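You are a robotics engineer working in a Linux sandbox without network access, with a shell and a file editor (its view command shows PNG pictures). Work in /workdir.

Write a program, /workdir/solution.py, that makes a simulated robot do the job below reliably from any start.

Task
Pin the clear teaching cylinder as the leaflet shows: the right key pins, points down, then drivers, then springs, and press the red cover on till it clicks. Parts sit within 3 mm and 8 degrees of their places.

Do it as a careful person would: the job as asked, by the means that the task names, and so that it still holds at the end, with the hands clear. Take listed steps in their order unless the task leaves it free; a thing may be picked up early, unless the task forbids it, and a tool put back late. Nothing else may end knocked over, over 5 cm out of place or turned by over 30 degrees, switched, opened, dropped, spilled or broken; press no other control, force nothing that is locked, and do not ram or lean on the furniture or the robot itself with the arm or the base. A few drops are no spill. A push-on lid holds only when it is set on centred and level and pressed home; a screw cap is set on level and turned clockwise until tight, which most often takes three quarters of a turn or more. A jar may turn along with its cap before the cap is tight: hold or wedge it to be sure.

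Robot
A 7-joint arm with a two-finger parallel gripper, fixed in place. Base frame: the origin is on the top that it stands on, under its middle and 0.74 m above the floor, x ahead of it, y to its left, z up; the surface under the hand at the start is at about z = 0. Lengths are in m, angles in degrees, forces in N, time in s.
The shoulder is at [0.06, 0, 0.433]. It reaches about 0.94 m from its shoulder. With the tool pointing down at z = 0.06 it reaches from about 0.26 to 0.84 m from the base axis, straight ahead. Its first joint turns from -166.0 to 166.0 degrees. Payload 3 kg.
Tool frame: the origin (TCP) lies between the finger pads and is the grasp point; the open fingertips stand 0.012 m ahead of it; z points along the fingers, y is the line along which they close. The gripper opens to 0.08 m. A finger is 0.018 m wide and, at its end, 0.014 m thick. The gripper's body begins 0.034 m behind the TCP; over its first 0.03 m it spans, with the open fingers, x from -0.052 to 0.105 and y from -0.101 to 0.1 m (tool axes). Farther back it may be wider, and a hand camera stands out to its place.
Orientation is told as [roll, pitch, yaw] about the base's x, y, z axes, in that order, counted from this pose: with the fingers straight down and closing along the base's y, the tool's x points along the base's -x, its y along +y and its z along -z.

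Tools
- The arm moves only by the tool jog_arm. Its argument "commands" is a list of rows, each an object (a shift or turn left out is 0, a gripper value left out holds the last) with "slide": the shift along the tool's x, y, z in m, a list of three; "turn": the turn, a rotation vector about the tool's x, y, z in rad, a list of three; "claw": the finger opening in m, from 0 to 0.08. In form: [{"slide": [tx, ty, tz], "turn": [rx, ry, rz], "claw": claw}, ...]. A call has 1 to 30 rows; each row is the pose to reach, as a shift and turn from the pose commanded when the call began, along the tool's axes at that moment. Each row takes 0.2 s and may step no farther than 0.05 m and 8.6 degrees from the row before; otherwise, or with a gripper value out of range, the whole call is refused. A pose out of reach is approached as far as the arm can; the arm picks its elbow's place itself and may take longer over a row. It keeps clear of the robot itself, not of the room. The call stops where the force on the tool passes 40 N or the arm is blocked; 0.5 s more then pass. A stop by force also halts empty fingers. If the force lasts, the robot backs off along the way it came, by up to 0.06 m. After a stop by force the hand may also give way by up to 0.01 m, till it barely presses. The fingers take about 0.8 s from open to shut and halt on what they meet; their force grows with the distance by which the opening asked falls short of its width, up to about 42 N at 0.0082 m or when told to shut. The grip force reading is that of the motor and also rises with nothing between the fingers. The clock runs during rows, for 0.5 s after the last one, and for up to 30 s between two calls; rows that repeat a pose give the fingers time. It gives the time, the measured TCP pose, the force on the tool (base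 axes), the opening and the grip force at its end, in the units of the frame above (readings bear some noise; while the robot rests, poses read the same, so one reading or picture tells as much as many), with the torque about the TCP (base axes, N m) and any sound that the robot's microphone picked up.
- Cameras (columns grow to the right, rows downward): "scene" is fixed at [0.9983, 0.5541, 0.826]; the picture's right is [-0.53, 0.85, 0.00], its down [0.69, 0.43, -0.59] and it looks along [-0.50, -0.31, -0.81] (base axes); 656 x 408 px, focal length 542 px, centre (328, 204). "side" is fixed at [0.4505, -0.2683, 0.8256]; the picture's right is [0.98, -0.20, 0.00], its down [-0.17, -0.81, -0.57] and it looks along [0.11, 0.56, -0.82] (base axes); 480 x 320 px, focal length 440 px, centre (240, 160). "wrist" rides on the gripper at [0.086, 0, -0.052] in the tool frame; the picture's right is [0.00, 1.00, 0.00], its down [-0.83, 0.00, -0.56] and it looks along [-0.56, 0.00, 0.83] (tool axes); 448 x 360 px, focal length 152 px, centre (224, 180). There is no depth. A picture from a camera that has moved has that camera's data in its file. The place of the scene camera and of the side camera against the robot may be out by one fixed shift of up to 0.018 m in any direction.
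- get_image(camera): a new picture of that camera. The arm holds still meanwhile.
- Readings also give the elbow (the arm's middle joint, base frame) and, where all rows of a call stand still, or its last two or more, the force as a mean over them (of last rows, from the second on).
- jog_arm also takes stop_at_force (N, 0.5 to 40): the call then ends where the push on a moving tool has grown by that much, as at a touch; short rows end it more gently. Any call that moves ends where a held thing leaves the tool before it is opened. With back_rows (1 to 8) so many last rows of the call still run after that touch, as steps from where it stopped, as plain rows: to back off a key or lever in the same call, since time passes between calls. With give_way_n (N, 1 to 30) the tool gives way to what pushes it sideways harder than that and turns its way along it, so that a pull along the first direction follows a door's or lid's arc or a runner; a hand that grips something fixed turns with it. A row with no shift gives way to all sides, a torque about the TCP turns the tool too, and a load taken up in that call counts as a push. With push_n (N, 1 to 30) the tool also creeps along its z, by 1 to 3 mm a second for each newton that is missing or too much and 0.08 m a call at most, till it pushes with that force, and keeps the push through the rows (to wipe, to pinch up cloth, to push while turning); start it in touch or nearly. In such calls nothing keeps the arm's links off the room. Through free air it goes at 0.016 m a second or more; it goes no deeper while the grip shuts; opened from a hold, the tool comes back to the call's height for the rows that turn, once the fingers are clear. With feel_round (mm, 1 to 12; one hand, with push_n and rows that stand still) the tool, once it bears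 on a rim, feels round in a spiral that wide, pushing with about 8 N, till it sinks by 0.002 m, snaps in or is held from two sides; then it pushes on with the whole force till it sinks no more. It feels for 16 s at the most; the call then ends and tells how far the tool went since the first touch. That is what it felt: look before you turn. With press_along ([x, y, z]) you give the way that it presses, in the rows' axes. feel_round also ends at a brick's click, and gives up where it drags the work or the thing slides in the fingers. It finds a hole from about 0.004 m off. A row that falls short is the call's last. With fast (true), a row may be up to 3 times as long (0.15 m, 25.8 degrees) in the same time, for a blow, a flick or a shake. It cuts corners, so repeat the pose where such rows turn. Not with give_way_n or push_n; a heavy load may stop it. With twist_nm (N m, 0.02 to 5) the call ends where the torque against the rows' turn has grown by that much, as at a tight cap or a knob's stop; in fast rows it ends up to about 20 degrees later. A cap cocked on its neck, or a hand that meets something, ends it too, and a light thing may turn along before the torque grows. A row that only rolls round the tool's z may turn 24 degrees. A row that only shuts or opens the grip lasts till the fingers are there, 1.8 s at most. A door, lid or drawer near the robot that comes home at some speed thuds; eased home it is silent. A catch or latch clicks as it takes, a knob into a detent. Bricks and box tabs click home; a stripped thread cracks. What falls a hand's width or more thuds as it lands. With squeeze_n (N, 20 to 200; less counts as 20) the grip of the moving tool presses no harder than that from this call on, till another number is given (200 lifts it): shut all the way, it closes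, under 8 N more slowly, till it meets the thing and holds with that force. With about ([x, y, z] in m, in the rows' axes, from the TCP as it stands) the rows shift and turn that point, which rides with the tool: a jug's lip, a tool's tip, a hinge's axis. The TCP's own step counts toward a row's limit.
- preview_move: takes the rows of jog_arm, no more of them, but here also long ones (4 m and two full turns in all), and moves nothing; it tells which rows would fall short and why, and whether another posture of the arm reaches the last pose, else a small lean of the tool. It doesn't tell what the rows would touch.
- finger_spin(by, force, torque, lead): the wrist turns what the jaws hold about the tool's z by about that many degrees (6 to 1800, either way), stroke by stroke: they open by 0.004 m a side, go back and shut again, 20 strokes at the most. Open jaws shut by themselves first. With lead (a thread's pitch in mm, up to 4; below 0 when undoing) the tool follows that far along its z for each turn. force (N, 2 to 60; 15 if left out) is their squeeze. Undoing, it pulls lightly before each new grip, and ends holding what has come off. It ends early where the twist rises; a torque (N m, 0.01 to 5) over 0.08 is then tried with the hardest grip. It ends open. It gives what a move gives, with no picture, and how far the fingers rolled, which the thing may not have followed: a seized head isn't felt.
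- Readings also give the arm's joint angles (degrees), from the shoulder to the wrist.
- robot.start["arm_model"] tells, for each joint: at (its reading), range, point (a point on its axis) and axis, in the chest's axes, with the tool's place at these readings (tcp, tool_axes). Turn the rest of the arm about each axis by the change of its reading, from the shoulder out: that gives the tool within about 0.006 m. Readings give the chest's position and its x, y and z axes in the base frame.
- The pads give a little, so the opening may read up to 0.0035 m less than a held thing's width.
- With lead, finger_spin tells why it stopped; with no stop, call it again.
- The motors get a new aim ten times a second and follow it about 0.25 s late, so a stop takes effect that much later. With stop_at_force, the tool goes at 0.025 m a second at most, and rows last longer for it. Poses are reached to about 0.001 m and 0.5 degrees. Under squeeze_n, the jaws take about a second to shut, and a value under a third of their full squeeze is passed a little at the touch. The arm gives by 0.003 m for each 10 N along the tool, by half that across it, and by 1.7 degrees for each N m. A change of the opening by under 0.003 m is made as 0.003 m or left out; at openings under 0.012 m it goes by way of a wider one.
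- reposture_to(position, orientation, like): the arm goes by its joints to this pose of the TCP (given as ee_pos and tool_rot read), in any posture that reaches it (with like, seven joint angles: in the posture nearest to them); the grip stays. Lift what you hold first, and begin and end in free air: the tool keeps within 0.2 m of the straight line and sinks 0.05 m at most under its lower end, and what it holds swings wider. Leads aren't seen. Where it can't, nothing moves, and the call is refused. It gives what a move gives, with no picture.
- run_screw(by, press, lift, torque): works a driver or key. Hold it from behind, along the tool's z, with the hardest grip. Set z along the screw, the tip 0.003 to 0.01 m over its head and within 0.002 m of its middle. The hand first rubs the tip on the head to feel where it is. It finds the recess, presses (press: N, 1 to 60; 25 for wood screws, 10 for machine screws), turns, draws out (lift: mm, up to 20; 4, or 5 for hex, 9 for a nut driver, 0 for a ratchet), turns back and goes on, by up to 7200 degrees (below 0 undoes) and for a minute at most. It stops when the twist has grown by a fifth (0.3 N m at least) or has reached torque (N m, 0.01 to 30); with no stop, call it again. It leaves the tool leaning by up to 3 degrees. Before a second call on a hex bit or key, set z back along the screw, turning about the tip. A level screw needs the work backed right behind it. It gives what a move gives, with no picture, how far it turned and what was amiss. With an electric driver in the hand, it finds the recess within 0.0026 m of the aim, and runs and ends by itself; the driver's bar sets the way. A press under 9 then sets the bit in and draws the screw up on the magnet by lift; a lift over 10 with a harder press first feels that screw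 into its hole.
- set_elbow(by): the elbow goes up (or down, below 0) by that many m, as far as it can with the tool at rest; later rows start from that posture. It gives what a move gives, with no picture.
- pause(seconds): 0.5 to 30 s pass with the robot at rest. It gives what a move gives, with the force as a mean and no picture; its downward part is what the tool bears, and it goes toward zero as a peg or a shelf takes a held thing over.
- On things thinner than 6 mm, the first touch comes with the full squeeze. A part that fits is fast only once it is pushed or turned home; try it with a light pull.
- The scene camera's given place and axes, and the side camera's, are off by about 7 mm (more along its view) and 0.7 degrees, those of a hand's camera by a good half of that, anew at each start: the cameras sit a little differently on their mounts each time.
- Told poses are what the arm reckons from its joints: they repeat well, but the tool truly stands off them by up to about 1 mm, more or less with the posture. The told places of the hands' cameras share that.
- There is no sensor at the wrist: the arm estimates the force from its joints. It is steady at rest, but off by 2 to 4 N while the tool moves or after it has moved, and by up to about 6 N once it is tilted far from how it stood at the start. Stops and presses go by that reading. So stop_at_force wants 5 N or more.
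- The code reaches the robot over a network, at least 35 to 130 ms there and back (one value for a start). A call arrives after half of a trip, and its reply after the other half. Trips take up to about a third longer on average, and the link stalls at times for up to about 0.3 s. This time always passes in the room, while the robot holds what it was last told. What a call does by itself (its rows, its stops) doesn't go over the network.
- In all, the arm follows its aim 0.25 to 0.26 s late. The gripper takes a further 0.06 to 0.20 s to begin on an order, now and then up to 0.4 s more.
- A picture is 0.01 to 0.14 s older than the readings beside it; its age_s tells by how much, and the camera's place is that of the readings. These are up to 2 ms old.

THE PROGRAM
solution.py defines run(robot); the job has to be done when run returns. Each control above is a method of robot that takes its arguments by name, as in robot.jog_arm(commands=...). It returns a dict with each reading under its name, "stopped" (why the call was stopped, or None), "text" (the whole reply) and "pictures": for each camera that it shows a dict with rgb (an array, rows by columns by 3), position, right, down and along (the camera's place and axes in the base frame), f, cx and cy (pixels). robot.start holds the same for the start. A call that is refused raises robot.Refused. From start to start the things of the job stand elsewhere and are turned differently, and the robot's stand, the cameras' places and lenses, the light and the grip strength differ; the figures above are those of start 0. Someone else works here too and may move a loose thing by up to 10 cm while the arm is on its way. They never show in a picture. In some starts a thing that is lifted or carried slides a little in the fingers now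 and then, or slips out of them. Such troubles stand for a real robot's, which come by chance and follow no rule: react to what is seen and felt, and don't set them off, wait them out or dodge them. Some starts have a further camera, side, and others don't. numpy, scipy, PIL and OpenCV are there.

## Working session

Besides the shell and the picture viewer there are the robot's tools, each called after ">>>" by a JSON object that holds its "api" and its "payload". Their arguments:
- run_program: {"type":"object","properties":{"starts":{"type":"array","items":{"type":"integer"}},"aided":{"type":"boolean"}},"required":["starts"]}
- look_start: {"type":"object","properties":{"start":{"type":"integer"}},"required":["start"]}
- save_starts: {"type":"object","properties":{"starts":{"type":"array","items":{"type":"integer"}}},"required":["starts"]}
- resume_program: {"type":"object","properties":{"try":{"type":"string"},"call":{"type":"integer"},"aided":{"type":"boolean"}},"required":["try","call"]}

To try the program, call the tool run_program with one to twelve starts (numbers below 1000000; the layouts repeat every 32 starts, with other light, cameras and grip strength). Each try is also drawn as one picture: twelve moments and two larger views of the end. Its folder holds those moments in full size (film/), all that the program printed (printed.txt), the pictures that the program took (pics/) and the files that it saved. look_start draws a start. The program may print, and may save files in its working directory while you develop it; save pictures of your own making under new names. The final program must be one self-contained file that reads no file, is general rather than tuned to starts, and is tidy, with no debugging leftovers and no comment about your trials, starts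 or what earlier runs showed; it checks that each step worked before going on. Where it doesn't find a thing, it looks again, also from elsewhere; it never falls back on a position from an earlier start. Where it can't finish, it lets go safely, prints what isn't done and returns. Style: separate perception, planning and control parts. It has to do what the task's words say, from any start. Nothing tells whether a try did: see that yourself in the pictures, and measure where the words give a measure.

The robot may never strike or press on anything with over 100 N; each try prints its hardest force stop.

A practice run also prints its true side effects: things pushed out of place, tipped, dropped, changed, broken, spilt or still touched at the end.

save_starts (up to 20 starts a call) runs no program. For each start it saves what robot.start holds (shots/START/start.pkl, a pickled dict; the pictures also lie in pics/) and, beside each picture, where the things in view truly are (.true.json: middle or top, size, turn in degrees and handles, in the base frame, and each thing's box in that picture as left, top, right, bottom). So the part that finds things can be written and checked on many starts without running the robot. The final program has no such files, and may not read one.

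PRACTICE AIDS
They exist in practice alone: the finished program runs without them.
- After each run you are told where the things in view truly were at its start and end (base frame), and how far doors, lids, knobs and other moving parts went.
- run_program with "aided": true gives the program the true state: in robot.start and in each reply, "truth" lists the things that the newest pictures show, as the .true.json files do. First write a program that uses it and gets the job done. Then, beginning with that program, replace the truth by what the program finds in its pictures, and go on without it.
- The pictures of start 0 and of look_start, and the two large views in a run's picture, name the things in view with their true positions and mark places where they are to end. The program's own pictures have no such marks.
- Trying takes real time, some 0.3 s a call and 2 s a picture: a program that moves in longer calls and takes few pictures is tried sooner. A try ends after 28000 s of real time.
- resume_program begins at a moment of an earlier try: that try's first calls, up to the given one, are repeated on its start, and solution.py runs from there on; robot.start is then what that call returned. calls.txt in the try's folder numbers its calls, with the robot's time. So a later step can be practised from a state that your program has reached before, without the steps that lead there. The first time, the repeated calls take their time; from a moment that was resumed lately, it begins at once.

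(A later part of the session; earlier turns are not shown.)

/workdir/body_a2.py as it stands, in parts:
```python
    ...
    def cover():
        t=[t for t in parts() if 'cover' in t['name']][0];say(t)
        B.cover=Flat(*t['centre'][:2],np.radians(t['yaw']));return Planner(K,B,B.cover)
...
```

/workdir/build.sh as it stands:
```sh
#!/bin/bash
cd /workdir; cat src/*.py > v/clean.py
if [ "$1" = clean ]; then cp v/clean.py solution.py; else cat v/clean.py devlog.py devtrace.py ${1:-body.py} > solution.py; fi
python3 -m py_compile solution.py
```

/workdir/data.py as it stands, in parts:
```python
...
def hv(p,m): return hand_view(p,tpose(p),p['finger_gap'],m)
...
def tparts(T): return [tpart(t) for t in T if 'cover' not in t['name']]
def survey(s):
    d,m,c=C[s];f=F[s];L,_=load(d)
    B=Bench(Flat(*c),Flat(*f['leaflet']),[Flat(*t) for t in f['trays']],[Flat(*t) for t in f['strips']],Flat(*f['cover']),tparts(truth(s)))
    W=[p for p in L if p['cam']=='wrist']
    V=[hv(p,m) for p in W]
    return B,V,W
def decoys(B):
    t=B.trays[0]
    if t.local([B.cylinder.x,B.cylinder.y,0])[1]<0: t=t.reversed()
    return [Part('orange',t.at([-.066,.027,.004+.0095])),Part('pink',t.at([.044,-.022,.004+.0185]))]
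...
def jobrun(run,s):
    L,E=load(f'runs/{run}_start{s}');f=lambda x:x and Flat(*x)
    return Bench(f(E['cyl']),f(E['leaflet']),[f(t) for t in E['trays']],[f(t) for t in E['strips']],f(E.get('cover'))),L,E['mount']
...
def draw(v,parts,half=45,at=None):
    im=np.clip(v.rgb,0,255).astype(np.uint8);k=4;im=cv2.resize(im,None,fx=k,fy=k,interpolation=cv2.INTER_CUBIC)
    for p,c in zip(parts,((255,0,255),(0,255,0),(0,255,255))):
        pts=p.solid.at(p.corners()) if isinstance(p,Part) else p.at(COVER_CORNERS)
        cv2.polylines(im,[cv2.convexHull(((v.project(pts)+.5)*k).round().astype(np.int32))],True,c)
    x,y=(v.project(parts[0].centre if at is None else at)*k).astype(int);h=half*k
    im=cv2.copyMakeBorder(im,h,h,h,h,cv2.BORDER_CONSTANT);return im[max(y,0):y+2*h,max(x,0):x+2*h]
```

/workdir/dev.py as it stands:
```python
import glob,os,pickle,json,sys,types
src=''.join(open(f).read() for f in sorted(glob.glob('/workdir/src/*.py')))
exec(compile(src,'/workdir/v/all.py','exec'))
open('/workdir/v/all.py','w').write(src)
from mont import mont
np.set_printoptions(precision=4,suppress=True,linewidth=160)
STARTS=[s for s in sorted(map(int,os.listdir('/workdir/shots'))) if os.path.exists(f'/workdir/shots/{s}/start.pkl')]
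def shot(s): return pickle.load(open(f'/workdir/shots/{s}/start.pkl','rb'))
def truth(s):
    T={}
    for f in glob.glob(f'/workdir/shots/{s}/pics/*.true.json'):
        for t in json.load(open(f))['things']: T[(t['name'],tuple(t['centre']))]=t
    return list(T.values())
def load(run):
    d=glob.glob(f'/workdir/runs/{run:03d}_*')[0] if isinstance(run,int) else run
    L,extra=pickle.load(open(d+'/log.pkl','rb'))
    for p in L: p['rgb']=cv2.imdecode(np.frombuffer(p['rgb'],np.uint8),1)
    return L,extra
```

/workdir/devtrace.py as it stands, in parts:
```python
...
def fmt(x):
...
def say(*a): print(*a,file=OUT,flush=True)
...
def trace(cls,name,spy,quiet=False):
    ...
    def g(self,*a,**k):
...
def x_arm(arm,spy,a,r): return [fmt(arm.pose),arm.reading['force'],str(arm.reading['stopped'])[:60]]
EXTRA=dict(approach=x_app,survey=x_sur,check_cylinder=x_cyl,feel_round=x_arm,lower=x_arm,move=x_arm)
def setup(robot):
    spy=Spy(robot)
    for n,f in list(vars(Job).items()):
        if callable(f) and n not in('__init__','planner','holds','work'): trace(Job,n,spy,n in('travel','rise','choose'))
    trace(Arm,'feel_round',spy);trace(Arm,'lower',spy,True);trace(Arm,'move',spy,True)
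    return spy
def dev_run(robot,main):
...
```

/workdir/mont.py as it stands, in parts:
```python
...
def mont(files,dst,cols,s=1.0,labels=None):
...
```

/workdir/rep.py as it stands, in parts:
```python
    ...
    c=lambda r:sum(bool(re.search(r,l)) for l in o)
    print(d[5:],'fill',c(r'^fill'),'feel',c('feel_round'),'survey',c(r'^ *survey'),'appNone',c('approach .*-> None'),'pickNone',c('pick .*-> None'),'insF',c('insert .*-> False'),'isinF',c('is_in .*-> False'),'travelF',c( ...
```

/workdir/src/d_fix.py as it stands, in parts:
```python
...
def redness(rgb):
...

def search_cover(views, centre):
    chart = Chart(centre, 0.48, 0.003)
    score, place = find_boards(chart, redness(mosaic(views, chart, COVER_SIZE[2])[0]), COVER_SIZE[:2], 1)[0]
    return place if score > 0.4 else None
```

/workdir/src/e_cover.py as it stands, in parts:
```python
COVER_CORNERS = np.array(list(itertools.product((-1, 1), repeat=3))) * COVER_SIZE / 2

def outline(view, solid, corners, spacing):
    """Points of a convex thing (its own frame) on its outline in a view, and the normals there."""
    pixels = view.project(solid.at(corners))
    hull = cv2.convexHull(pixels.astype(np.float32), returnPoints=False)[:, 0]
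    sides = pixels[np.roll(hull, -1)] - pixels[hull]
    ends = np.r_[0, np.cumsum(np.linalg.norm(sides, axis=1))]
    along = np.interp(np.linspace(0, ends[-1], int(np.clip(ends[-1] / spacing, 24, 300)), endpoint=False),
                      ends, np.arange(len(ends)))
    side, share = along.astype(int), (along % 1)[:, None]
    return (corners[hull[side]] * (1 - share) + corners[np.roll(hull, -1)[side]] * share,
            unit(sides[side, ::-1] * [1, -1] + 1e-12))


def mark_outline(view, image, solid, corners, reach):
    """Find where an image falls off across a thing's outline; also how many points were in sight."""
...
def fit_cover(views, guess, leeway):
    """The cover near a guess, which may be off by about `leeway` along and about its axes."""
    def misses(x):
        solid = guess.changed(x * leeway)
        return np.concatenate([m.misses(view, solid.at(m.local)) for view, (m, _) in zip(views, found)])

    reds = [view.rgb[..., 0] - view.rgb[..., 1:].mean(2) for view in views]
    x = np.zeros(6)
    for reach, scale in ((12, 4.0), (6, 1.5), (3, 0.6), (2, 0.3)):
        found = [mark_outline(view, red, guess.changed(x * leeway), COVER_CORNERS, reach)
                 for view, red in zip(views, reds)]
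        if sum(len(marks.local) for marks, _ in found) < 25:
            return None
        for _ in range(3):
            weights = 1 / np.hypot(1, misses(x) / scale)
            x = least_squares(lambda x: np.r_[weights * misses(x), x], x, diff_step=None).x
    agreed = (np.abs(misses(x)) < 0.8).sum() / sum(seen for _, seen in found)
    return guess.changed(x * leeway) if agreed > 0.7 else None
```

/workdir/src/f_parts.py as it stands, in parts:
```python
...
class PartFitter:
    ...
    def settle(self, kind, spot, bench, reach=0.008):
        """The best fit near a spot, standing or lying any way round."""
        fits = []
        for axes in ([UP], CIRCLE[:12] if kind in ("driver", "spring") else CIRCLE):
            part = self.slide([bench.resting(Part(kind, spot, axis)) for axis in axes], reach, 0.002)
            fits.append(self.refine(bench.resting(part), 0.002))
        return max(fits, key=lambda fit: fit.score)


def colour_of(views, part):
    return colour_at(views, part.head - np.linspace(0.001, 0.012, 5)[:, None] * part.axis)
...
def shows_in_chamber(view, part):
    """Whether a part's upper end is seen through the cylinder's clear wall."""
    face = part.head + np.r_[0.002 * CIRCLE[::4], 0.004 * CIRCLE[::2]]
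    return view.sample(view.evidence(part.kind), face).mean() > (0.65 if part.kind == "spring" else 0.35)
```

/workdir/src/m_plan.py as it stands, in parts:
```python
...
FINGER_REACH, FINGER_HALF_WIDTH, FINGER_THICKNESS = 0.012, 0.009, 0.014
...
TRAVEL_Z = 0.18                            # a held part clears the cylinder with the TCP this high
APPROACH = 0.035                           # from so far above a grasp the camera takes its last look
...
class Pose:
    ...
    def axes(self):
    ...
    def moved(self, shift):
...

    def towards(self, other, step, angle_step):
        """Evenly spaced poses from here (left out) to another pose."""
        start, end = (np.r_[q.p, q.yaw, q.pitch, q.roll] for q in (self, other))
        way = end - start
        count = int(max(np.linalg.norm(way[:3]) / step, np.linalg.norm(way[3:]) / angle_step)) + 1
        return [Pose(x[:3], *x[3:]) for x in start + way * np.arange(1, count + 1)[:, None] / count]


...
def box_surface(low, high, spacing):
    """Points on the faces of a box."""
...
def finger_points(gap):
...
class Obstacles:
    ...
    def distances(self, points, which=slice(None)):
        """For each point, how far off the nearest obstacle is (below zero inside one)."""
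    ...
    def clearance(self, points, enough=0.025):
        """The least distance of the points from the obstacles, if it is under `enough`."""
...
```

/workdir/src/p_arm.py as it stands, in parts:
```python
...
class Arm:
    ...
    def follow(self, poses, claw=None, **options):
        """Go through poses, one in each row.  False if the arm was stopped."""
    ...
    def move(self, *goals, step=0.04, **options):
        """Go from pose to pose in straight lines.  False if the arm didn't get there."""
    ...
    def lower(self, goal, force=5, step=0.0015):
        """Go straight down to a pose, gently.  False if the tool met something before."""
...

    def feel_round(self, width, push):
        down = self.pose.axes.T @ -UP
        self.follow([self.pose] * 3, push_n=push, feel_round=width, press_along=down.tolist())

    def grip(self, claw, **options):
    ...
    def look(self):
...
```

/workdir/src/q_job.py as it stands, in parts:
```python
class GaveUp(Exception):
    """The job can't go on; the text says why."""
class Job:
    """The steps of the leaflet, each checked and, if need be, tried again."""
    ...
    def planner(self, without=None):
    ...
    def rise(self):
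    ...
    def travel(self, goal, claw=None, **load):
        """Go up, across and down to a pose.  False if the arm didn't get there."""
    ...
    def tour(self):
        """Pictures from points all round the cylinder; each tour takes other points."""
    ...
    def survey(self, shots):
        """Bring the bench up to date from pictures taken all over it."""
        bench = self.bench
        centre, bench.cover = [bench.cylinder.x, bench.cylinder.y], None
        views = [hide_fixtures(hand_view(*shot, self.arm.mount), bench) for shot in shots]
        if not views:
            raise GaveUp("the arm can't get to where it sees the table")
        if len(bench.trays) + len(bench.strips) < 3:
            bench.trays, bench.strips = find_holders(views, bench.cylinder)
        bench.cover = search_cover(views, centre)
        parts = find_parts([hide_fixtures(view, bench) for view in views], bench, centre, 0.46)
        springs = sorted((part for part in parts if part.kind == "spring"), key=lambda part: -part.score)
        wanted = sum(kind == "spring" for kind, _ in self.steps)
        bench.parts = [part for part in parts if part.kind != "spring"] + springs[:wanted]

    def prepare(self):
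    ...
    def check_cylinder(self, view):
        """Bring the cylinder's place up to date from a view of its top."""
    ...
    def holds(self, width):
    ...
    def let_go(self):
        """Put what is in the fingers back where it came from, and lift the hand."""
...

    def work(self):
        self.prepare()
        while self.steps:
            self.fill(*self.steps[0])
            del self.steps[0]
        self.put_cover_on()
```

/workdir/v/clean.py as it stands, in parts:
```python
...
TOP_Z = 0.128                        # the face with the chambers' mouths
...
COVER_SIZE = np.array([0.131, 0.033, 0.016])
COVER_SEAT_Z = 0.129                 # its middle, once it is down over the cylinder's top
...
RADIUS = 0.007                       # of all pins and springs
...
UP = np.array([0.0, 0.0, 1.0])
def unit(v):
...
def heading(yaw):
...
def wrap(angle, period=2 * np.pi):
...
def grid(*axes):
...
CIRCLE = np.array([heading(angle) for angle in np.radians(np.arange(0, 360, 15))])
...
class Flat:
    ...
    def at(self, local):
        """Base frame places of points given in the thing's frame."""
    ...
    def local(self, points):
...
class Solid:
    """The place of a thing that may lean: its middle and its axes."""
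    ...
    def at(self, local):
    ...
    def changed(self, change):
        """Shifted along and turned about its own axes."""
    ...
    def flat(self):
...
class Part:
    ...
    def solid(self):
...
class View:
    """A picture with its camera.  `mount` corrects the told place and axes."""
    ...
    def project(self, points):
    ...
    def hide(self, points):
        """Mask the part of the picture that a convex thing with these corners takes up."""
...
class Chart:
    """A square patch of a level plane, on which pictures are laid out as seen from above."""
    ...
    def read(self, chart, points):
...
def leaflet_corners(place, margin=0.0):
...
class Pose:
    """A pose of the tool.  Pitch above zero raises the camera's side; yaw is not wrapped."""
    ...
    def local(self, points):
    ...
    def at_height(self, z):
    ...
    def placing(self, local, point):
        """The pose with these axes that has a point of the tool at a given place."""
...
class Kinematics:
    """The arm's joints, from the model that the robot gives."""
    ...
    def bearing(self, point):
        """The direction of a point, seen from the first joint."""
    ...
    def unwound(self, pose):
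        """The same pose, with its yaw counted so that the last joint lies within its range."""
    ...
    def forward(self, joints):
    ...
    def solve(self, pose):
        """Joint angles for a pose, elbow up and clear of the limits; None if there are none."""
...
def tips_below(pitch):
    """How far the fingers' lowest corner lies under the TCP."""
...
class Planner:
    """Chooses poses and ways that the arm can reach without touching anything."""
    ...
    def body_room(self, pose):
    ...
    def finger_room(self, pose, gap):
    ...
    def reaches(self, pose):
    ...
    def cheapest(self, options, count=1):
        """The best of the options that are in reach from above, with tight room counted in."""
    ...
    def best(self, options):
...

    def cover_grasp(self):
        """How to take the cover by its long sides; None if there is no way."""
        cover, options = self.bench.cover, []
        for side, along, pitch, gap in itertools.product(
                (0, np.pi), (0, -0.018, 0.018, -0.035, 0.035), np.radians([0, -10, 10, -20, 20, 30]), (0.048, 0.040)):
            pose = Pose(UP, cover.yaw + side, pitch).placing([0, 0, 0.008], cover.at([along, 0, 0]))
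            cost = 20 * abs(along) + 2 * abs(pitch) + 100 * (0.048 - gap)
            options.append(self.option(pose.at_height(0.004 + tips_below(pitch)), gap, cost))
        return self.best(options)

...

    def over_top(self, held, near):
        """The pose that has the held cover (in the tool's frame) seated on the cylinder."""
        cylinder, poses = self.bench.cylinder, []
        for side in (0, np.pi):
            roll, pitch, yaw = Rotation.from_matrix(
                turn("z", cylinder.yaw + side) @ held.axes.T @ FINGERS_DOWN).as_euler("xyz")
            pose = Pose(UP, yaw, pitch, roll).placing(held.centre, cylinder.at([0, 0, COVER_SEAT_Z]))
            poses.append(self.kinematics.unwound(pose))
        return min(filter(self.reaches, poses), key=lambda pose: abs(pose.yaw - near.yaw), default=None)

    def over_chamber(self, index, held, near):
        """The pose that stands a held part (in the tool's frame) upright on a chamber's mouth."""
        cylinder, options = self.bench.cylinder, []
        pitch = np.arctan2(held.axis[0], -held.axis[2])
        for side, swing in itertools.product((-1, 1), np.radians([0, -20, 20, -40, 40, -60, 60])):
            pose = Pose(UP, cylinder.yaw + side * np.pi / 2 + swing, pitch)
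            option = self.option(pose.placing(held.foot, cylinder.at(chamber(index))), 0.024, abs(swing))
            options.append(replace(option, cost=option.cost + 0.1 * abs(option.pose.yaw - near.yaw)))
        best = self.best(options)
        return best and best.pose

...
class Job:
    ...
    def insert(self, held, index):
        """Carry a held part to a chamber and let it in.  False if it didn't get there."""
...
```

```bash
cd /workdir && cat runs/013_start0/out.txt
```

```text
zero
   [0.2 0.3 0.1 0.  0.  0. ] [18.5, 2.5, -5.7, 146.9, 0.4, 30.7, 12.6]
   [0.2 0.3 0.1 0.  0.  0. ] [18.5, 2.5, -5.7, 146.9, 0.4, 30.7, 12.6]
   [0.2 0.3 0.1 0.  0.  0. ] [18.5, 2.5, -5.7, 146.9, 0.4, 30.7, 12.6]
x.1
   [0.1 0.3 0.1 0.  0.  0. ] [18.5, 2.5, -5.7, 146.9, 0.4, 30.7, 12.6]
   [-0.   0.3  0.1  0.   0.   0. ] [18.5, 2.5, -5.7, 146.9, 0.4, 30.7, 12.6]
   [-0.1  0.3  0.1  0.   0.   0. ] [18.5, 2.5, -5.7, 146.9, 0.4, 30.7, 12.6]
   [-0.2  0.3  0.1  0.   0.   0. ] [18.5, 2.5, -5.7, 146.9, 0.4, 30.7, 12.6]
   [ 0.6  0.1  0.   0.   0.  -0.1] [18.5, 2.6, -5.7, 146.7, 0.4, 30.7, 12.5]
x.3
   [0.3 0.3 0.1 0.  0.  0. ] [18.5, 2.6, -5.7, 146.7, 0.4, 30.7, 12.5]
   [-0.   0.3  0.1  0.   0.   0. ] [18.5, 2.6, -5.7, 146.7, 0.4, 30.7, 12.5]
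   [-0.3  0.2  0.1  0.   0.   0. ] [18.5, 2.6, -5.7, 146.7, 0.4, 30.7, 12.5]
   [0.3 0.3 0.  0.  0.  0. ] [18.5, 2.7, -5.7, 146.5, 0.5, 30.8, 12.5]
   [-0.   0.4  0.1  0.   0.   0. ] [18.5, 2.7, -5.7, 146.5, 0.4, 30.8, 12.5]
y.5
   [-0.  -0.1  0.   0.   0.   0. ] [18.5, 2.7, -5.7, 146.5, 0.4, 30.8, 12.5]
   [ 0.9 -0.1  0.1  0.   0.   0. ] [18.5, 2.9, -5.6, 146.3, 0.5, 30.8, 12.5]
   [0.3 0.  0.2 0.  0.  0. ] [18.6, 2.8, -5.6, 146.4, 0.4, 30.8, 12.7]
   [ 0.3 -0.5  0.2  0.   0.   0. ] [18.6, 2.8, -5.6, 146.4, 0.5, 30.8, 12.6]
   [ 0.7 -0.2 -0.1 -0.1  0.   0. ] [18.6, 2.9, -5.5, 146.3, 0.4, 30.8, 12.7]
z-1
   [ 0.8 -0.2  0.   0.   0.   0. ] [18.6, 3.0, -5.5, 146.3, 0.5, 30.6, 12.7]
   [ 0.8  0.1 -0.2  0.   0.   0. ] [18.6, 3.2, -5.5, 146.3, 0.5, 30.5, 12.7]
   [ 0.6 -0.2 -0.2  0.   0.   0. ] [18.6, 3.4, -5.5, 146.4, 0.6, 30.3, 12.6]
   [ 0.6  0.1 -0.1  0.   0.   0. ] [18.6, 3.5, -5.5, 146.4, 0.6, 30.2, 12.6]
   [0.6 0.1 1.  0.  0.  0. ] [18.6, 3.5, -5.5, 146.4, 0.6, 30.1, 12.6]
z-3
   [0.8 0.  0.3 0.  0.  0. ] [18.6, 4.0, -5.5, 146.4, 0.7, 29.6, 12.5]
   [ 0.8  0.1 -0.2  0.   0.   0. ] [18.5, 4.6, -5.4, 146.4, 0.8, 29.0, 12.5]
   [1.1 0.  0.7 0.  0.  0. ] [18.5, 5.0, -5.4, 146.4, 0.9, 28.7, 12.4]
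   [ 1.  -0.2  0.3  0.   0.   0. ] [18.5, 5.5, -5.4, 146.4, 1.0, 28.2, 12.3]
   [1.  0.  0.7 0.  0.  0. ] [18.5, 5.9, -5.3, 146.4, 1.1, 27.8, 12.3]
z-3 rep
   [1.2 0.1 0.6 0.  0.  0. ] [18.5, 6.3, -5.3, 146.4, 1.2, 27.3, 12.2]
   [1.  0.  0.6 0.  0.  0. ] [18.5, 6.8, -5.3, 146.4, 1.3, 26.8, 12.1]
   [1.  0.1 0.8 0.  0.  0. ] [18.4, 7.3, -5.2, 146.4, 1.4, 26.3, 12.0]
   [1.1 0.  0.  0.  0.  0. ] [18.4, 7.9, -5.2, 146.4, 1.5, 25.8, 11.9]
   [0.8 0.1 0.6 0.  0.  0. ] [18.4, 8.2, -5.1, 146.4, 1.6, 25.4, 11.9]
z-3 stop
   [0.8 0.  0.4 0.  0.  0. ] [18.3, 8.7, -5.1, 146.4, 1.7, 24.9, 11.8]
   [0.9 0.  0.6 0.  0.  0. ] [18.3, 9.2, -5.0, 146.4, 1.8, 24.5, 11.7]
   [0.9 0.3 0.1 0.  0.  0. ] [18.3, 9.8, -4.9, 146.3, 2.0, 24.0, 11.6]
   [1.1 0.  0.2 0.  0.  0. ] [18.2, 10.3, -4.9, 146.3, 2.1, 23.5, 11.5]
   [1.  0.1 0.  0.  0.  0. ] [18.2, 10.8, -4.8, 146.2, 2.2, 23.0, 11.5]
yaw.3
   [ 1.   0.1  0.1  0.   0.  -0.3] [18.2, 10.8, -4.8, 146.2, 2.2, 23.0, 11.5]
   [ 1.   0.1  0.   0.   0.  -0.1] [18.1, 10.8, -4.8, 146.2, 2.2, 23.0, 11.0]
   [1.  0.1 0.  0.  0.  0.1] [18.0, 10.8, -4.7, 146.2, 2.1, 23.0, 10.5]
   [ 1.   0.1  0.   0.   0.  -0.2] [18.0, 10.8, -4.7, 146.2, 2.1, 23.0, 10.5]
   [1.  0.1 0.  0.  0.  0. ] [18.0, 10.8, -4.6, 146.2, 2.1, 23.0, 10.0]
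x20
   [ 0.6  0.5  0.3  0.   0.1 -0.1] [17.4, 13.0, -4.6, 142.6, 2.4, 24.6, 9.4]
   [0.5 1.1 0.8 0.  0.1 0. ] [17.0, 15.2, -4.5, 138.7, 2.7, 26.2, 8.7]
   [-0.   1.7 -0.4 -0.1  0.1  0. ] [16.5, 17.6, -4.5, 134.9, 2.8, 27.7, 8.2]
   [ 0.2  1.6 -0.1 -0.1  0.1 -0.1] [15.9, 19.9, -4.4, 130.9, 3.0, 29.4, 7.7]
   [ 0.9  2.7  0.6 -0.1  0.1  0. ] [15.5, 22.3, -4.4, 126.7, 3.1, 31.2, 7.3]
push
   [ 0.9  2.9 -3.4  0.   0.   0. ] 46.3 None
   [ 0.2  2.4 -7.4  0.   0.   0. ] 47.5 None
   [ 0.9  2.6 -9.9  0.   0.   0. ] 48.7 None
   [  0.9   2.8 -13.3   0.    0.    0. ] 49.9 None
```

```bash
cd /workdir && cat > t38.py <<'E'
from data import *
s=4;B,V,W=survey(s);K=Kinematics(shot(s));B.parts=decoys(B);P=Planner(K,B,B.cover);cover=B.cover
print(B.cylinder,B.cover,B.cylinder.local(leaflet_corners(B.leaflet)))
for side,along,pitch in itertools.product((0,np.pi),(0,-.035,.035),np.radians([0,-10,10,-20,20,30])):
    pose=K.unwound(Pose(UP,cover.yaw+side,pitch).placing([0,0,.008],cover.at([along,0,0])).at_height(.004+tips_below(pitch)))
    print(round(side),along,np.degrees(pitch).round(),'%.4f %.4f'%(P.finger_room(pose,.048),P.body_room(pose)),K.solve(pose) is not None,P.reaches(pose),P.reaches(pose.at_height(.18)),np.degrees(pose.yaw-K.bearing(pose.p)).round())
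E
python3 t38.py; python3 - <<'E'
import sys;sys.path.insert(0,'/workdir')
from data import *
B,L,m=jobrun('012',10)
ims=[]
for p in L:
    if p['tag']=='fill/approach' and p['call']<110 and p['ee_pos'][2]<.1:
        v=hv(p,m);T=tparts(p['truth']);t=min(T,key=lambda t:np.linalg.norm((t.centre-p['ee_pos'])[:2]));ims.append(draw(v,[t],30))
mont(ims,'v/a.png',5,1)
E
```

```text
Flat(x=np.float64(0.51633154738413), y=np.float64(0.28293992229346543), yaw=np.float64(0.786675867124725)) Flat(x=np.float64(0.6858175864016988), y=np.float64(0.5109275340961603), yaw=np.float64(0.46274748826240264)) [[-0.1267  0.1985  0.    ]
 [ 0.2852  0.1165  0.    ]
 [ 0.3142  0.2622  0.2572]
 [-0.0978  0.3441  0.2572]]
0 0 0.0 0.0040 -0.0011 False False False -13.0
0 0 -10.0 0.0040 -0.0041 False False True -13.0
0 0 10.0 0.0040 0.0065 False False False -13.0
0 0 -20.0 0.0040 -0.0067 True True True -13.0
0 0 20.0 0.0040 0.0137 False False False -13.0
0 0 30.0 0.0040 0.0229 False False False -13.0
0 -0.035 0.0 0.0040 -0.0058 True True True -13.0
0 -0.035 -10.0 0.0040 -0.0079 True True True -13.0
0 -0.035 10.0 0.0040 -0.0028 False False False -13.0
0 -0.035 -20.0 0.0040 -0.0106 True False True -13.0
0 -0.035 20.0 0.0040 -0.0018 False False False -13.0
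0 -0.035 30.0 0.0040 -0.0006 False False False -13.0
0 0.035 0.0 0.0040 0.0230 False False False -12.0
0 0.035 -10.0 0.0040 0.0129 False False False -12.0
0 0.035 10.0 0.0040 0.0250 False False False -12.0
0 0.035 -20.0 0.0040 0.0042 False False True -12.0
0 0.035 20.0 0.0040 0.0250 False False False -12.0
0 0.035 30.0 0.0040 0.0250 False False False -12.0
3 0 0.0 0.0040 -0.0011 False False False 167.0
3 0 -10.0 0.0040 0.0065 False False False 167.0
3 0 10.0 0.0040 -0.0041 False False True 167.0
3 0 -20.0 0.0040 0.0137 False False False 167.0
3 0 20.0 0.0040 -0.0067 True True True 167.0
3 0 30.0 0.0040 -0.0098 True False True 167.0
3 -0.035 0.0 0.0040 -0.0058 True True True 167.0
3 -0.035 -10.0 0.0040 -0.0028 False False False 167.0
3 -0.035 10.0 0.0040 -0.0079 True True True 167.0
3 -0.035 -20.0 0.0040 -0.0018 False False False 167.0
3 -0.035 20.0 0.0040 -0.0106 True False True 167.0
3 -0.035 30.0 0.0040 -0.0137 True False True 167.0
3 0.035 0.0 0.0040 0.0230 False False False 168.0
3 0.035 -10.0 0.0040 0.0250 False False False 168.0
3 0.035 10.0 0.0040 0.0129 False False False 168.0
3 0.035 -20.0 0.0040 0.0250 False False False 168.0
3 0.035 20.0 0.0040 0.0042 False False True 168.0
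3 0.035 30.0 0.0040 -0.0026 True False True 168.0
```

View /workdir/v/a.png

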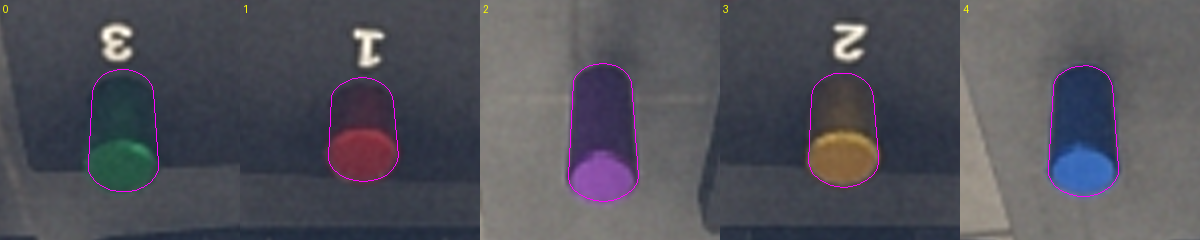

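```bash
cd /workdir && python3 - <<'E'
import re
def sub(f,a,b,n=1):
    s=open(f).read();assert s.count(a)>=1,(f,a);open(f,'w').write(s.replace(a,b,n))
s=open('src/n_plan.py').read()
i=s.index('    def cover_grasp');j=s.index('    def over_top')
s=s[:i]+'''    def rescue(self, part):
        """A grasp that lifts a lying part out of a tight place, and a pose that lays it down in the open."""
        options = []
        for quarter, skew, pitch, offset, play in itertools.product(
                range(4), np.radians([0, -15, 15]), np.radians([0, -15, 15, -30, 30, 45]),
                (0, -0.004, 0.004, -0.007, 0.007), (0.010, 0.005)):
            width = part.length if quarter % 2 else 2 * RADIUS
            pose = Pose(UP, np.arctan2(part.axis[1], part.axis[0]) + quarter * np.pi / 2 + skew, pitch)
            pose = pose.placing([offset - FINGER_HALF_WIDTH * pitch / np.radians(45), 0, FINGER_REACH], part.centre)
            options.append(self.option(pose.at_height(part.centre[2] - RADIUS + 0.002 + tips_below(pitch)),
                                       width + play + 0.02 * abs(skew),
                                       abs(pitch) + 5 * abs(skew) + 150 * abs(offset) - 100 * play + quarter % 2, part))
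        grasp = self.best(options)
        if grasp is None:
            return None
        spots = self.bench.cylinder.at(grid(np.arange(-0.3, 0.31, 0.02), np.arange(-0.3, -0.11, 0.02), [0.1]))
        room = np.min([self.obstacles.distances(spots * [1, 1, 0] + [0, 0, 0.04] + side)
                       for side in 0.03 * CIRCLE[::3]], 0)
        for spot in spots[np.argsort(0.02 * np.abs(np.hypot(spots[:, 0], spots[:, 1]) - 0.55) - room)][:30]:
            shift = np.r_[spot[:2], RADIUS] - part.centre
            pose = self.kinematics.unwound(grasp.pose.moved(shift))
            if self.body_room(pose) > 0.002 and self.reaches(pose) and self.grasp(part.moved(shift), 2):
                return grasp, pose
        return None

    def cover_grasp(self, cover):
        """How to take the cover by its long sides; None if there is no way."""
        options = []
        for side, along, pitch, gap in itertools.product(
                (0, np.pi), (0, -0.018, 0.018, -0.035, 0.035), np.radians([0, -10, 10, -20, 20, 30]), (0.048, 0.040)):
            pose = Pose(UP, cover.yaw + side, pitch).placing([0, 0, 0.008], cover.at([along, 0, 0]))
            cost = 20 * abs(along) + 2 * abs(pitch) + 100 * (0.048 - gap)
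            options.append(self.option(pose.at_height(0.004 + tips_below(pitch)), gap, cost))
        return self.best(options)

    def cover_drag(self, cover):
        """A pose with the shut fingers on the cover, and a shift that draws it to a handier place."""
        outward, options, shifts = self.kinematics.bearing(cover.at([0, 0, 0])), [], []
        for swing, along, pitch in itertools.product(
                np.radians([0, -25, 25, -50, 50, -75, 75]), (0, -0.015, 0.015, -0.03, 0.03), np.radians([20, 30, 40])):
            for way in (-1, 1):
                pose = Pose(UP, outward + swing + np.pi * (way > 0), way * pitch)
                pose = pose.placing([-way * FINGER_HALF_WIDTH, 0, FINGER_REACH], cover.at([along, 0, COVER_SIZE[2]]))
                options.append(self.option(pose, 0.0, 40 * abs(along) + abs(swing) + pitch))
        touches = [option.pose for option in self.cheapest(options, 8)]
        top = cover.at(box_surface(*np.array([[-1, -1, 0.4], [1, 1, 1]]) * COVER_SIZE / [2, 2, 1], 0.006))
        for length, swing in itertools.product((0.03, 0.05, 0.07), np.radians(np.arange(-90, 91, 30))):
            shift = -length * heading(outward + swing)
            if all(self.obstacles.clearance(top + share * shift) > 0.005 for share in (0.4, 0.8, 1.2)):
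                grasp = self.cover_grasp(replace(cover, x=cover.x + shift[0], y=cover.y + shift[1]))
                shifts.append((10 * length + (grasp.cost if grasp else 20 + abs(swing)), shift))
        for (_, shift), touch in itertools.product(sorted(shifts, key=lambda rated: rated[0]), touches):
            if self.body_room(touch.moved(shift)) > 0.004 and self.reaches(touch.moved(shift)):
                return touch, shift
        return None

'''+s[j:]
s=s.replace('''    def over_chamber(''','''    def on_cover(self, near):
        """The pose in which the shut fingers rest on the middle of the seated cover."""
        cylinder = self.bench.cylinder
        point = cylinder.at([0, 0, COVER_SEAT_Z + COVER_SIZE[2] / 2 + FINGER_REACH])
        poses = [self.kinematics.unwound(Pose(point, cylinder.yaw + side)) for side in (0, np.pi)]
        return min(poses, key=lambda pose: abs(pose.yaw - near.yaw))

    def over_chamber(''')
open('src/n_plan.py','w').write(s)

sub('src/e_cover.py','''

def outline(''','''
# By about how much the cover may be off a guess: along its axes, then about them.
ON_TABLE = np.array([0.010, 0.010, 0.001, 0.01, 0.01, 0.10])
IN_HAND = np.array([0.004, 0.0003, 0.002, 0.005, 0.03, 0.005])
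ON_CYLINDER = np.array([0.002, 0.002, 0.004, 0.08, 0.04, 0.02])


def outline(''')
sub('src/e_cover.py','''    reds = [view.rgb[..., 0] - view.rgb[..., 1:].mean(2) for view in views]
    x = np.zeros(6)
    for reach, scale in ((12, 4.0), (6, 1.5), (3, 0.6), (2, 0.3)):
        found = [mark_outline(view, red, guess.changed(x * leeway), COVER_CORNERS, reach)
                 for view, red in zip(views, reds)]
''','''    coarse = [100 * redness(view.rgb) for view in views]
    fine = [view.rgb[..., 0] - view.rgb[..., 1:].mean(2) for view in views]
    x = np.zeros(6)
    for reds, reach, scale in ((coarse, 14, 4.0), (coarse, 6, 1.5), (fine, 2, 0.6), (fine, 1.5, 0.3)):
        found = [mark_outline(view, red, guess.changed(x * leeway), COVER_CORNERS, reach)
                 for view, red in zip(views, reds)]
''')
sub('src/e_cover.py',', x, diff_step=None).x',', x).x')
sub('src/e_cover.py','''def outline(''','''def level_cover(place, height=COVER_SIZE[2] / 2):
    return Solid(place.at(height * UP), place.axes)


def outline(''')
sub('src/f_parts.py','(0.65 if part.kind','(0.55 if part.kind')
sub('src/f_parts.py','return max(fits, key=lambda fit: fit.score)\n\n\ndef colour_of','return max(fits, key=lambda fit: fit.score * (1.1 if fit.stands else 1.0))\n\n\ndef colour_of')
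sub('src/m_plan.py','''    def towards(''','''    def carrying(self, solid):
        """Where a solid that is given in the tool's frame is."""
        return Solid(self.at(solid.centre), self.axes @ solid.axes)

    def relative(self, solid):
        return Solid(self.local(solid.centre), self.axes.T @ solid.axes)

    def towards(''')
sub('src/p_arm.py','''    def feel_round(self, width, push):
        down = self.pose.axes.T @ -UP
        self.follow([self.pose] * 3, push_n=push, feel_round=width, press_along=down.tolist())
''','''    def centre_on(self, goal):
        """Go to a pose near by, and correct what the joints' play leaves over."""
        for _ in range(5):
            self.move(goal)
            if np.linalg.norm((self.pose.p - goal.p)[:2]) + 0.06 * abs(self.pose.yaw - goal.yaw) < 0.0004:
                break

    def bear_down(self, poses, push, **options):
        """Go through poses while pushing straight down."""
        return self.follow(poses, push_n=push, press_along=(self.pose.axes.T @ -UP).tolist(), **options)

    def feel_round(self, width, push):
        self.bear_down([self.pose] * 3, push, feel_round=width)

    def heard(self, *sounds):
        return any(sound in line for line in self.reading["text"].splitlines() for sound in sounds
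                   if line.startswith("heard"))
''')
s=open('src/q_job.py').read()
i=s.index('    def work(self)')
s=s[:i]+'''    # ---- The cover ----

    def approach_cover(self, pose, gap):
        """Look at the cover from above a pose that was planned for it.  The pose made exact, or None."""
        planned = self.bench.cover
        if not self.travel(pose.moved(APPROACH * UP), claw=gap):
            return None
        seen = fit_cover([self.arm.look()], level_cover(planned), ON_TABLE)
        self.bench.cover = seen and seen.flat
        if seen is None or np.abs(seen.at(COVER_CORNERS) - level_cover(planned).at(COVER_CORNERS))[:, :2].max() > 0.006:
            return None
        return replace(pose, p=seen.flat.at(planned.local(pose.p)), yaw=pose.yaw + wrap(seen.flat.yaw - planned.yaw))

    def drag_cover(self):
        """Draw the cover over the table with the fingertips, to where it can be taken."""
        arm, plan = self.arm, self.planner(self.bench.cover).cover_drag(self.bench.cover)
        if plan is None:
            self.bench.cover = None
            return
        touch, shift = self.approach_cover(plan[0], 0.0), plan[1]
        if touch:
            arm.lower(touch.moved(0.002 * UP), force=8, step=0.004)
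            arm.bear_down([arm.pose] * 8, 8)
            arm.bear_down(arm.pose.towards(arm.pose.moved(shift), 0.004, 1.0), 8)
            arm.move(arm.pose.moved(APPROACH * UP))
            self.bench.cover = search_cover([arm.look()], arm.pose.p, 0.12)

    def take_cover(self):
        """Pick the cover up.  Its place in the tool's frame, or None."""
        arm, cover = self.arm, self.bench.cover
        option = self.planner(cover).cover_grasp(cover)
        if option is None:
            return self.drag_cover()
        pose = self.approach_cover(option.pose, option.gap)
        if pose is None:
            return None
        cover, self.bench.cover = self.bench.cover, None
        arm.lower(pose, force=8, step=0.004)
        arm.grip(0.0, squeeze_n=200)
        held, self.taken_from = arm.pose.relative(level_cover(cover)), replace(option, pose=pose)
        if not (self.holds(COVER_SIZE[1]) and arm.move(arm.pose.moved(0.015 * UP), arm.pose.at_height(TRAVEL_Z))):
            return None
        return held

    def see_held_cover(self, held, view):
        seen = self.holds(COVER_SIZE[1]) and fit_cover([view], self.arm.pose.carrying(held), IN_HAND)
        return self.arm.pose.relative(seen) if seen else held

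    def seat_cover(self, held):
        """Carry the held cover to the cylinder and slip it over the top.  False if that failed."""
        arm = self.arm
        load = np.r_[finger_points(COVER_SIZE[1]), held.at(box_surface(-COVER_SIZE / 2, COVER_SIZE / 2, 0.011))]
        for attempt in range(6):
            seat = self.planner().over_top(held, arm.pose)
            side = self.bench.cylinder.axes[:, 1]
            if seat is None or not self.travel(seat.moved(-0.04 * side).at_height(TRAVEL_Z), load=load):
                return False
            view = arm.look()
            held = self.see_held_cover(held, view)
            view.hide(arm.pose.carrying(held).at(COVER_CORNERS * [1.02, 1.1, 1.2]))
            self.check_cylinder(view)
            seat = self.planner().over_top(held, arm.pose)
            if seat is None or not self.holds(COVER_SIZE[1]) or not arm.move(seat.at_height(TRAVEL_Z)):
                return False
            arm.centre_on(seat.moved(0.010 * UP))
            arm.lower(seat, force=6, step=0.001)
            for feel in (True, False):
                held = self.see_held_cover(held, arm.look())
                if arm.pose.carrying(held).at(COVER_CORNERS)[::2, 2].max() < TOP_Z - 0.002:
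                    arm.grip(0.046)
                    self.taken_from = None
                    return self.rise()
                if feel:
                    arm.feel_round(3, 8)
            self.rise()
        return False

    def press_cover(self):
        """Press on the cover, harder each time, till it clicks."""
        arm = self.arm
        rest = self.planner().on_cover(arm.pose)
        if not (self.travel(rest.at_height(TRAVEL_Z), claw=0.0) and arm.move(rest.moved(0.008 * UP))):
            return False
        for force in (15, 25, 35):
            arm.lower(rest.moved(-0.016 * UP), force=force, step=0.001)
            clicked = arm.heard("snap", "click")
            arm.move(rest.moved(0.003 * UP))
            if clicked:
                break
        self.rise()
        return clicked

    def put_cover_on(self):
        for _ in range(10):
            if self.bench.cover is None:
                self.survey(self.tour())
                continue
            held = self.take_cover()
            if held and self.seat_cover(held) and self.press_cover():
                return
            self.let_go()
        raise GaveUp("the cover could not be put on")

'''+s[i:]+'\n'
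open('src/q_job.py','w').write(s)
sub('src/d_fix.py','''def search_cover(views, centre):
    chart = Chart(centre, 0.48, 0.003)''','''def search_cover(views, centre, half):
    chart = Chart(centre, half, 0.003)''')
sub('src/q_job.py','search_cover(views, centre)','search_cover(views, centre, 0.48)')
s=open('devtrace.py').read()
s=s.replace("EXTRA=dict(","""def tcover(spy):
    T=[t for t in spy.truth or [] if 'cover' in t['name']]
    return ['true %s yaw %s tilt %s z %s'%(t['centre'],t['yaw'],t['tilt'],t['foot_top_z']) for t in T]
def x_cov(j,spy,a,r): return [fmt(j.bench.cover)]+tcover(spy)
def x_held(j,spy,a,r):
    s=j.arm.pose.carrying(r);c=j.bench.cylinder
    return ['same'*(r is a[0]),'on cyl',fmt(Solid(c.local(s.centre),c.axes.T@s.axes)),fmt(s)]+tcover(spy)
EXTRA=dict(approach_cover=x_cov,drag_cover=x_cov,see_held_cover=x_held,centre_on=x_arm,bear_down=x_arm,""").replace("trace(Arm,'feel_round',spy);","trace(Arm,'bear_down',spy);trace(Arm,'centre_on',spy);")
open('devtrace.py','w').write(s)
E
sed -i "s/c('feel_round')/c('bear_down')/" rep.py
cat > body_c.py <<'E'
def main(r):
    j=Job(r);j.prepare();j.put_cover_on();j.arm.move(j.arm.pose.at_height(.2),claw=.08);j.arm.look();say(tcover(r))
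def run(robot): dev_run(robot,main)
E
./build.sh body_c.py
cat > t39.py <<'E'
from data import *
import time
for s in C:
    B,V,W=survey(s);K=Kinematics(shot(s));B.parts=decoys(B);P=Planner(K,B,B.cover);t0=time.time();g=P.cover_grasp(B.cover);d=P.cover_drag(B.cover)
    print(s,'%.1f'%(time.time()-t0),g and (np.degrees(g.pose.pitch).round(),(B.cover.local(g.pose.p)[0]*1e3).round(),round(g.cost,1)),d and (np.degrees([d[0].pitch,d[0].yaw-K.bearing(d[0].p)]).round(),B.cover.local(d[0].at([-np.sign(d[0].pitch)*.009,0,.012])).round(3),d[1]))
E
python3 t39.py; grep -h heard runs/012_start1/spy.txt | cut -c150-
```

```text
1 2.6 (np.float64(-10.0), np.float64(36.0), np.float64(1.1)) (array([-30., -50.]), array([ 0.015, -0.   ,  0.016]), array([-0.0197,  0.0226, -0.    ]))
10 0.2 (np.float64(0.0), np.float64(0.0), np.float64(0.0)) (array([-20.,   0.]), array([0.   , 0.   , 0.016]), array([ 0.0147, -0.0261, -0.    ]))
13 1.0 (np.float64(-20.0), np.float64(-3.0), np.float64(0.7)) (array([-20.,   0.]), array([0.   , 0.   , 0.016]), array([ 0.0241, -0.0179, -0.    ]))
14 0.2 (np.float64(0.0), np.float64(0.0), np.float64(0.0)) (array([-20.,  25.]), array([0.   , 0.   , 0.016]), array([-0.0148,  0.0261, -0.    ]))
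15 0.2 (np.float64(0.0), np.float64(0.0), np.float64(0.0)) (array([-20.,   0.]), array([0.   , 0.   , 0.016]), array([ 0.008 ,  0.0289, -0.    ]))
16 0.7 (np.float64(10.0), np.float64(1.0), np.float64(0.4)) (array([-20.,  50.]), array([0.   , 0.   , 0.016]), array([-0.0268,  0.0135, -0.    ]))
17 0.5 (np.float64(0.0), np.float64(0.0), np.float64(0.0)) (array([-20.,  50.]), array([0.   , 0.   , 0.016]), array([ 0.0265, -0.014 , -0.    ]))
20 0.7 (np.float64(0.0), np.float64(0.0), np.float64(0.0)) (array([ 20., 130.]), array([ 0.015, -0.   ,  0.016]), array([ 0.0259, -0.0151, -0.    ]))
21 19.7 None None
38 0.2 (np.float64(0.0), np.float64(0.0), np.float64(0.0)) (array([-20.,   0.]), array([0.   , 0.   , 0.016]), array([ 0.0022,  0.0299, -0.    ]))
4 3.5 None (array([-20.,  25.]), array([ 0.   , -0.   ,  0.016]), array([ 0.0048, -0.0296, -0.    ]))
8 0.4 (np.float64(-10.0), np.float64(-1.0), np.float64(0.4)) (array([-20., -25.]), array([0.   , 0.   , 0.016]), array([ 0.0057, -0.0294, -0.    ]))
  heard: thud stopped in row 4: the held thing left the tool; the commanded pose is now the measured one
```

```bash
cd /workdir && cat > t38.py <<'E'
from data import *
s=21;B,V,W=survey(s);K=Kinematics(shot(s));B.parts=decoys(B);P=Planner(K,B,B.cover);cover=B.cover
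print(B.cylinder,B.cover,B.cylinder.local(leaflet_corners(B.leaflet)),B.cylinder.local(cover.at(COVER_CORNERS[::2])))
outward=K.bearing(cover.at([0,0,0]))
for swing,along,pitch in itertools.product(np.radians([0,-25,25]),(0,-.03,.03),np.radians([20,30,40,50])):
  o=[]
  for way in(-1,1):
    pose = Pose(UP, outward + swing + np.pi * (way > 0), way * pitch)
    pose = K.unwound(pose.placing([-way * FINGER_HALF_WIDTH, 0, FINGER_REACH], cover.at([along, 0, COVER_SIZE[2]])))
    o+=['| %.4f %.4f'%(P.finger_room(pose,0),P.body_room(pose)),K.solve(pose) is not None,P.reaches(pose),P.reaches(pose.at_height(.18))]
  print(np.degrees(swing).round(),along,np.degrees(pitch).round(),*o)
E
python3 t38.py; ls shots/21/pics
```

```text
Flat(x=np.float64(0.48056738086481837), y=np.float64(0.38886582436778866), yaw=np.float64(0.7874831890893753)) Flat(x=np.float64(0.6284082288113612), y=np.float64(0.6048234470550413), yaw=np.float64(2.19492917200302)) [[-0.2545  0.2444  0.    ]
 [ 0.1523  0.1403  0.    ]
 [ 0.1892  0.2841  0.2572]
 [-0.2177  0.3883  0.2572]] [[ 0.263  -0.0197 -0.008 ]
 [ 0.2304 -0.0143 -0.008 ]
 [ 0.2843  0.1096 -0.008 ]
 [ 0.2517  0.1149 -0.008 ]]
0.0 0 20.0 | 0.0160 0.0250 False False True | 0.0160 0.0250 False False True
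0.0 0 30.0 | 0.0160 0.0086 True False True | 0.0160 0.0250 True False True
0.0 0 40.0 | 0.0160 -0.0046 True False True | 0.0160 0.0250 True False True
0.0 0 50.0 | 0.0160 -0.0204 True False True | 0.0160 0.0070 True False True
0.0 -0.03 20.0 | 0.0160 0.0250 True False True | 0.0160 0.0250 True False True
0.0 -0.03 30.0 | 0.0160 0.0086 True False True | 0.0160 0.0250 True False True
0.0 -0.03 40.0 | 0.0160 -0.0046 True False True | 0.0160 0.0232 True False True
0.0 -0.03 50.0 | 0.0160 -0.0204 True False True | 0.0160 0.0031 True False True
0.0 0.03 20.0 | 0.0160 0.0250 False False True | 0.0160 0.0250 False False True
0.0 0.03 30.0 | 0.0160 0.0185 True False True | 0.0160 0.0185 True False True
0.0 0.03 40.0 | 0.0160 -0.0012 True False True | 0.0160 0.0061 True False True
0.0 0.03 50.0 | 0.0160 -0.0204 True False True | 0.0160 -0.0026 True False True
-25.0 0 20.0 | 0.0160 0.0250 False False True | 0.0160 0.0250 False False True
-25.0 0 30.0 | 0.0160 0.0186 True False True | 0.0160 0.0232 True False True
-25.0 0 40.0 | 0.0160 -0.0012 True False True | 0.0160 0.0080 True False True
-25.0 0 50.0 | 0.0160 -0.0204 True False True | 0.0160 -0.0036 True False True
-25.0 -0.03 20.0 | 0.0160 0.0250 False False True | 0.0160 0.0250 False False True
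-25.0 -0.03 30.0 | 0.0160 0.0133 True False True | 0.0160 0.0250 True False True
-25.0 -0.03 40.0 | 0.0160 -0.0012 True False True | 0.0160 0.0230 True False True
-25.0 -0.03 50.0 | 0.0160 -0.0204 True False True | 0.0160 0.0114 True False True
-25.0 0.03 20.0 | 0.0160 0.0208 False False True | 0.0160 0.0230 False False True
-25.0 0.03 30.0 | 0.0160 0.0111 True False True | 0.0160 0.0035 True False True
-25.0 0.03 40.0 | 0.0160 -0.0012 True False True | 0.0160 -0.0097 True False True
-25.0 0.03 50.0 | 0.0160 -0.0204 True False True | 0.0160 -0.0246 True False True
25.0 0 20.0 | 0.0160 0.0250 False False True | 0.0160 0.0250 False False False
25.0 0 30.0 | 0.0160 0.0086 True False True | 0.0160 0.0250 False False False
25.0 0 40.0 | 0.0160 -0.0046 True False True | 0.0160 0.0250 False False True
25.0 0 50.0 | 0.0160 -0.0204 True False True | 0.0160 0.0053 False False True
25.0 -0.03 20.0 | 0.0160 0.0250 False False True | 0.0160 0.0250 False False False
25.0 -0.03 30.0 | 0.0160 0.0086 True False True | 0.0160 0.0250 False False False
25.0 -0.03 40.0 | 0.0160 -0.0046 True False True | 0.0160 0.0176 False False False
25.0 -0.03 50.0 | 0.0160 -0.0204 True False True | 0.0160 0.0030 False False True
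25.0 0.03 20.0 | 0.0160 0.0236 False False True | 0.0160 0.0236 False False False
25.0 0.03 30.0 | 0.0160 0.0086 True False True | 0.0160 0.0202 False False False
25.0 0.03 40.0 | 0.0160 -0.0045 True False True | 0.0160 0.0172 False False True
25.0 0.03 50.0 | 0.0160 -0.0204 True False True | 0.0160 0.0086 False False True
000_scene.json
000_scene.png
000_scene.true.json
000_side.json
000_side.png
000_side.true.json
000_wrist.json
000_wrist.png
000_wrist.true.json
```

View /workdir/shots/21/pics/000_scene.png

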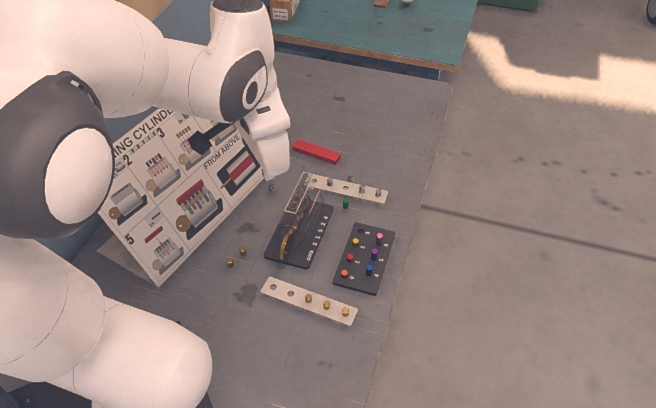

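```bash
cd /workdir && cat > t40.py <<'E'
from data import *
ims=[]
for s in STARTS:
  S=shot(s);K=Kinematics(S)
  for cam in('scene','side'):
    if cam not in S['pictures']: continue
    v=View(S['pictures'][cam]);_,_,P,A=K.forward(np.radians(S['joint angles']))
    px=v.project(P[4])
    if not(40<px[0]<v.rgb.shape[1]-40 and 30<px[1]<v.rgb.shape[0]): continue
    im=np.ascontiguousarray(S['pictures'][cam]['rgb']).copy()
    fore=unit(P[3]-P[4]);x=np.cross(A[5],fore)
    for o,c in((-.1,(255,0,0)),(-.05,(255,128,0)),(0,(0,255,0)),(.05,(0,200,255)),(.1,(0,0,255))):
        cv2.polylines(im,[v.project(P[4]+o*A[5]+.052*(CIRCLE[:,:1]*unit(x)+CIRCLE[:,1:2]*np.cross(unit(x),A[5]))).round().astype(np.int32)],True,c)
    cv2.polylines(im,[v.project(P[[3,4]]).round().astype(np.int32)],False,(0,255,0))
    x0,y0=np.clip(px.astype(int)-[170,130],0,None);ims.append(im[y0:y0+260,x0:x0+340])
print(len(ims));mont(ims[:9],'v/a.png',3,1.2)
E
python3 t40.py
```

```text
5
```

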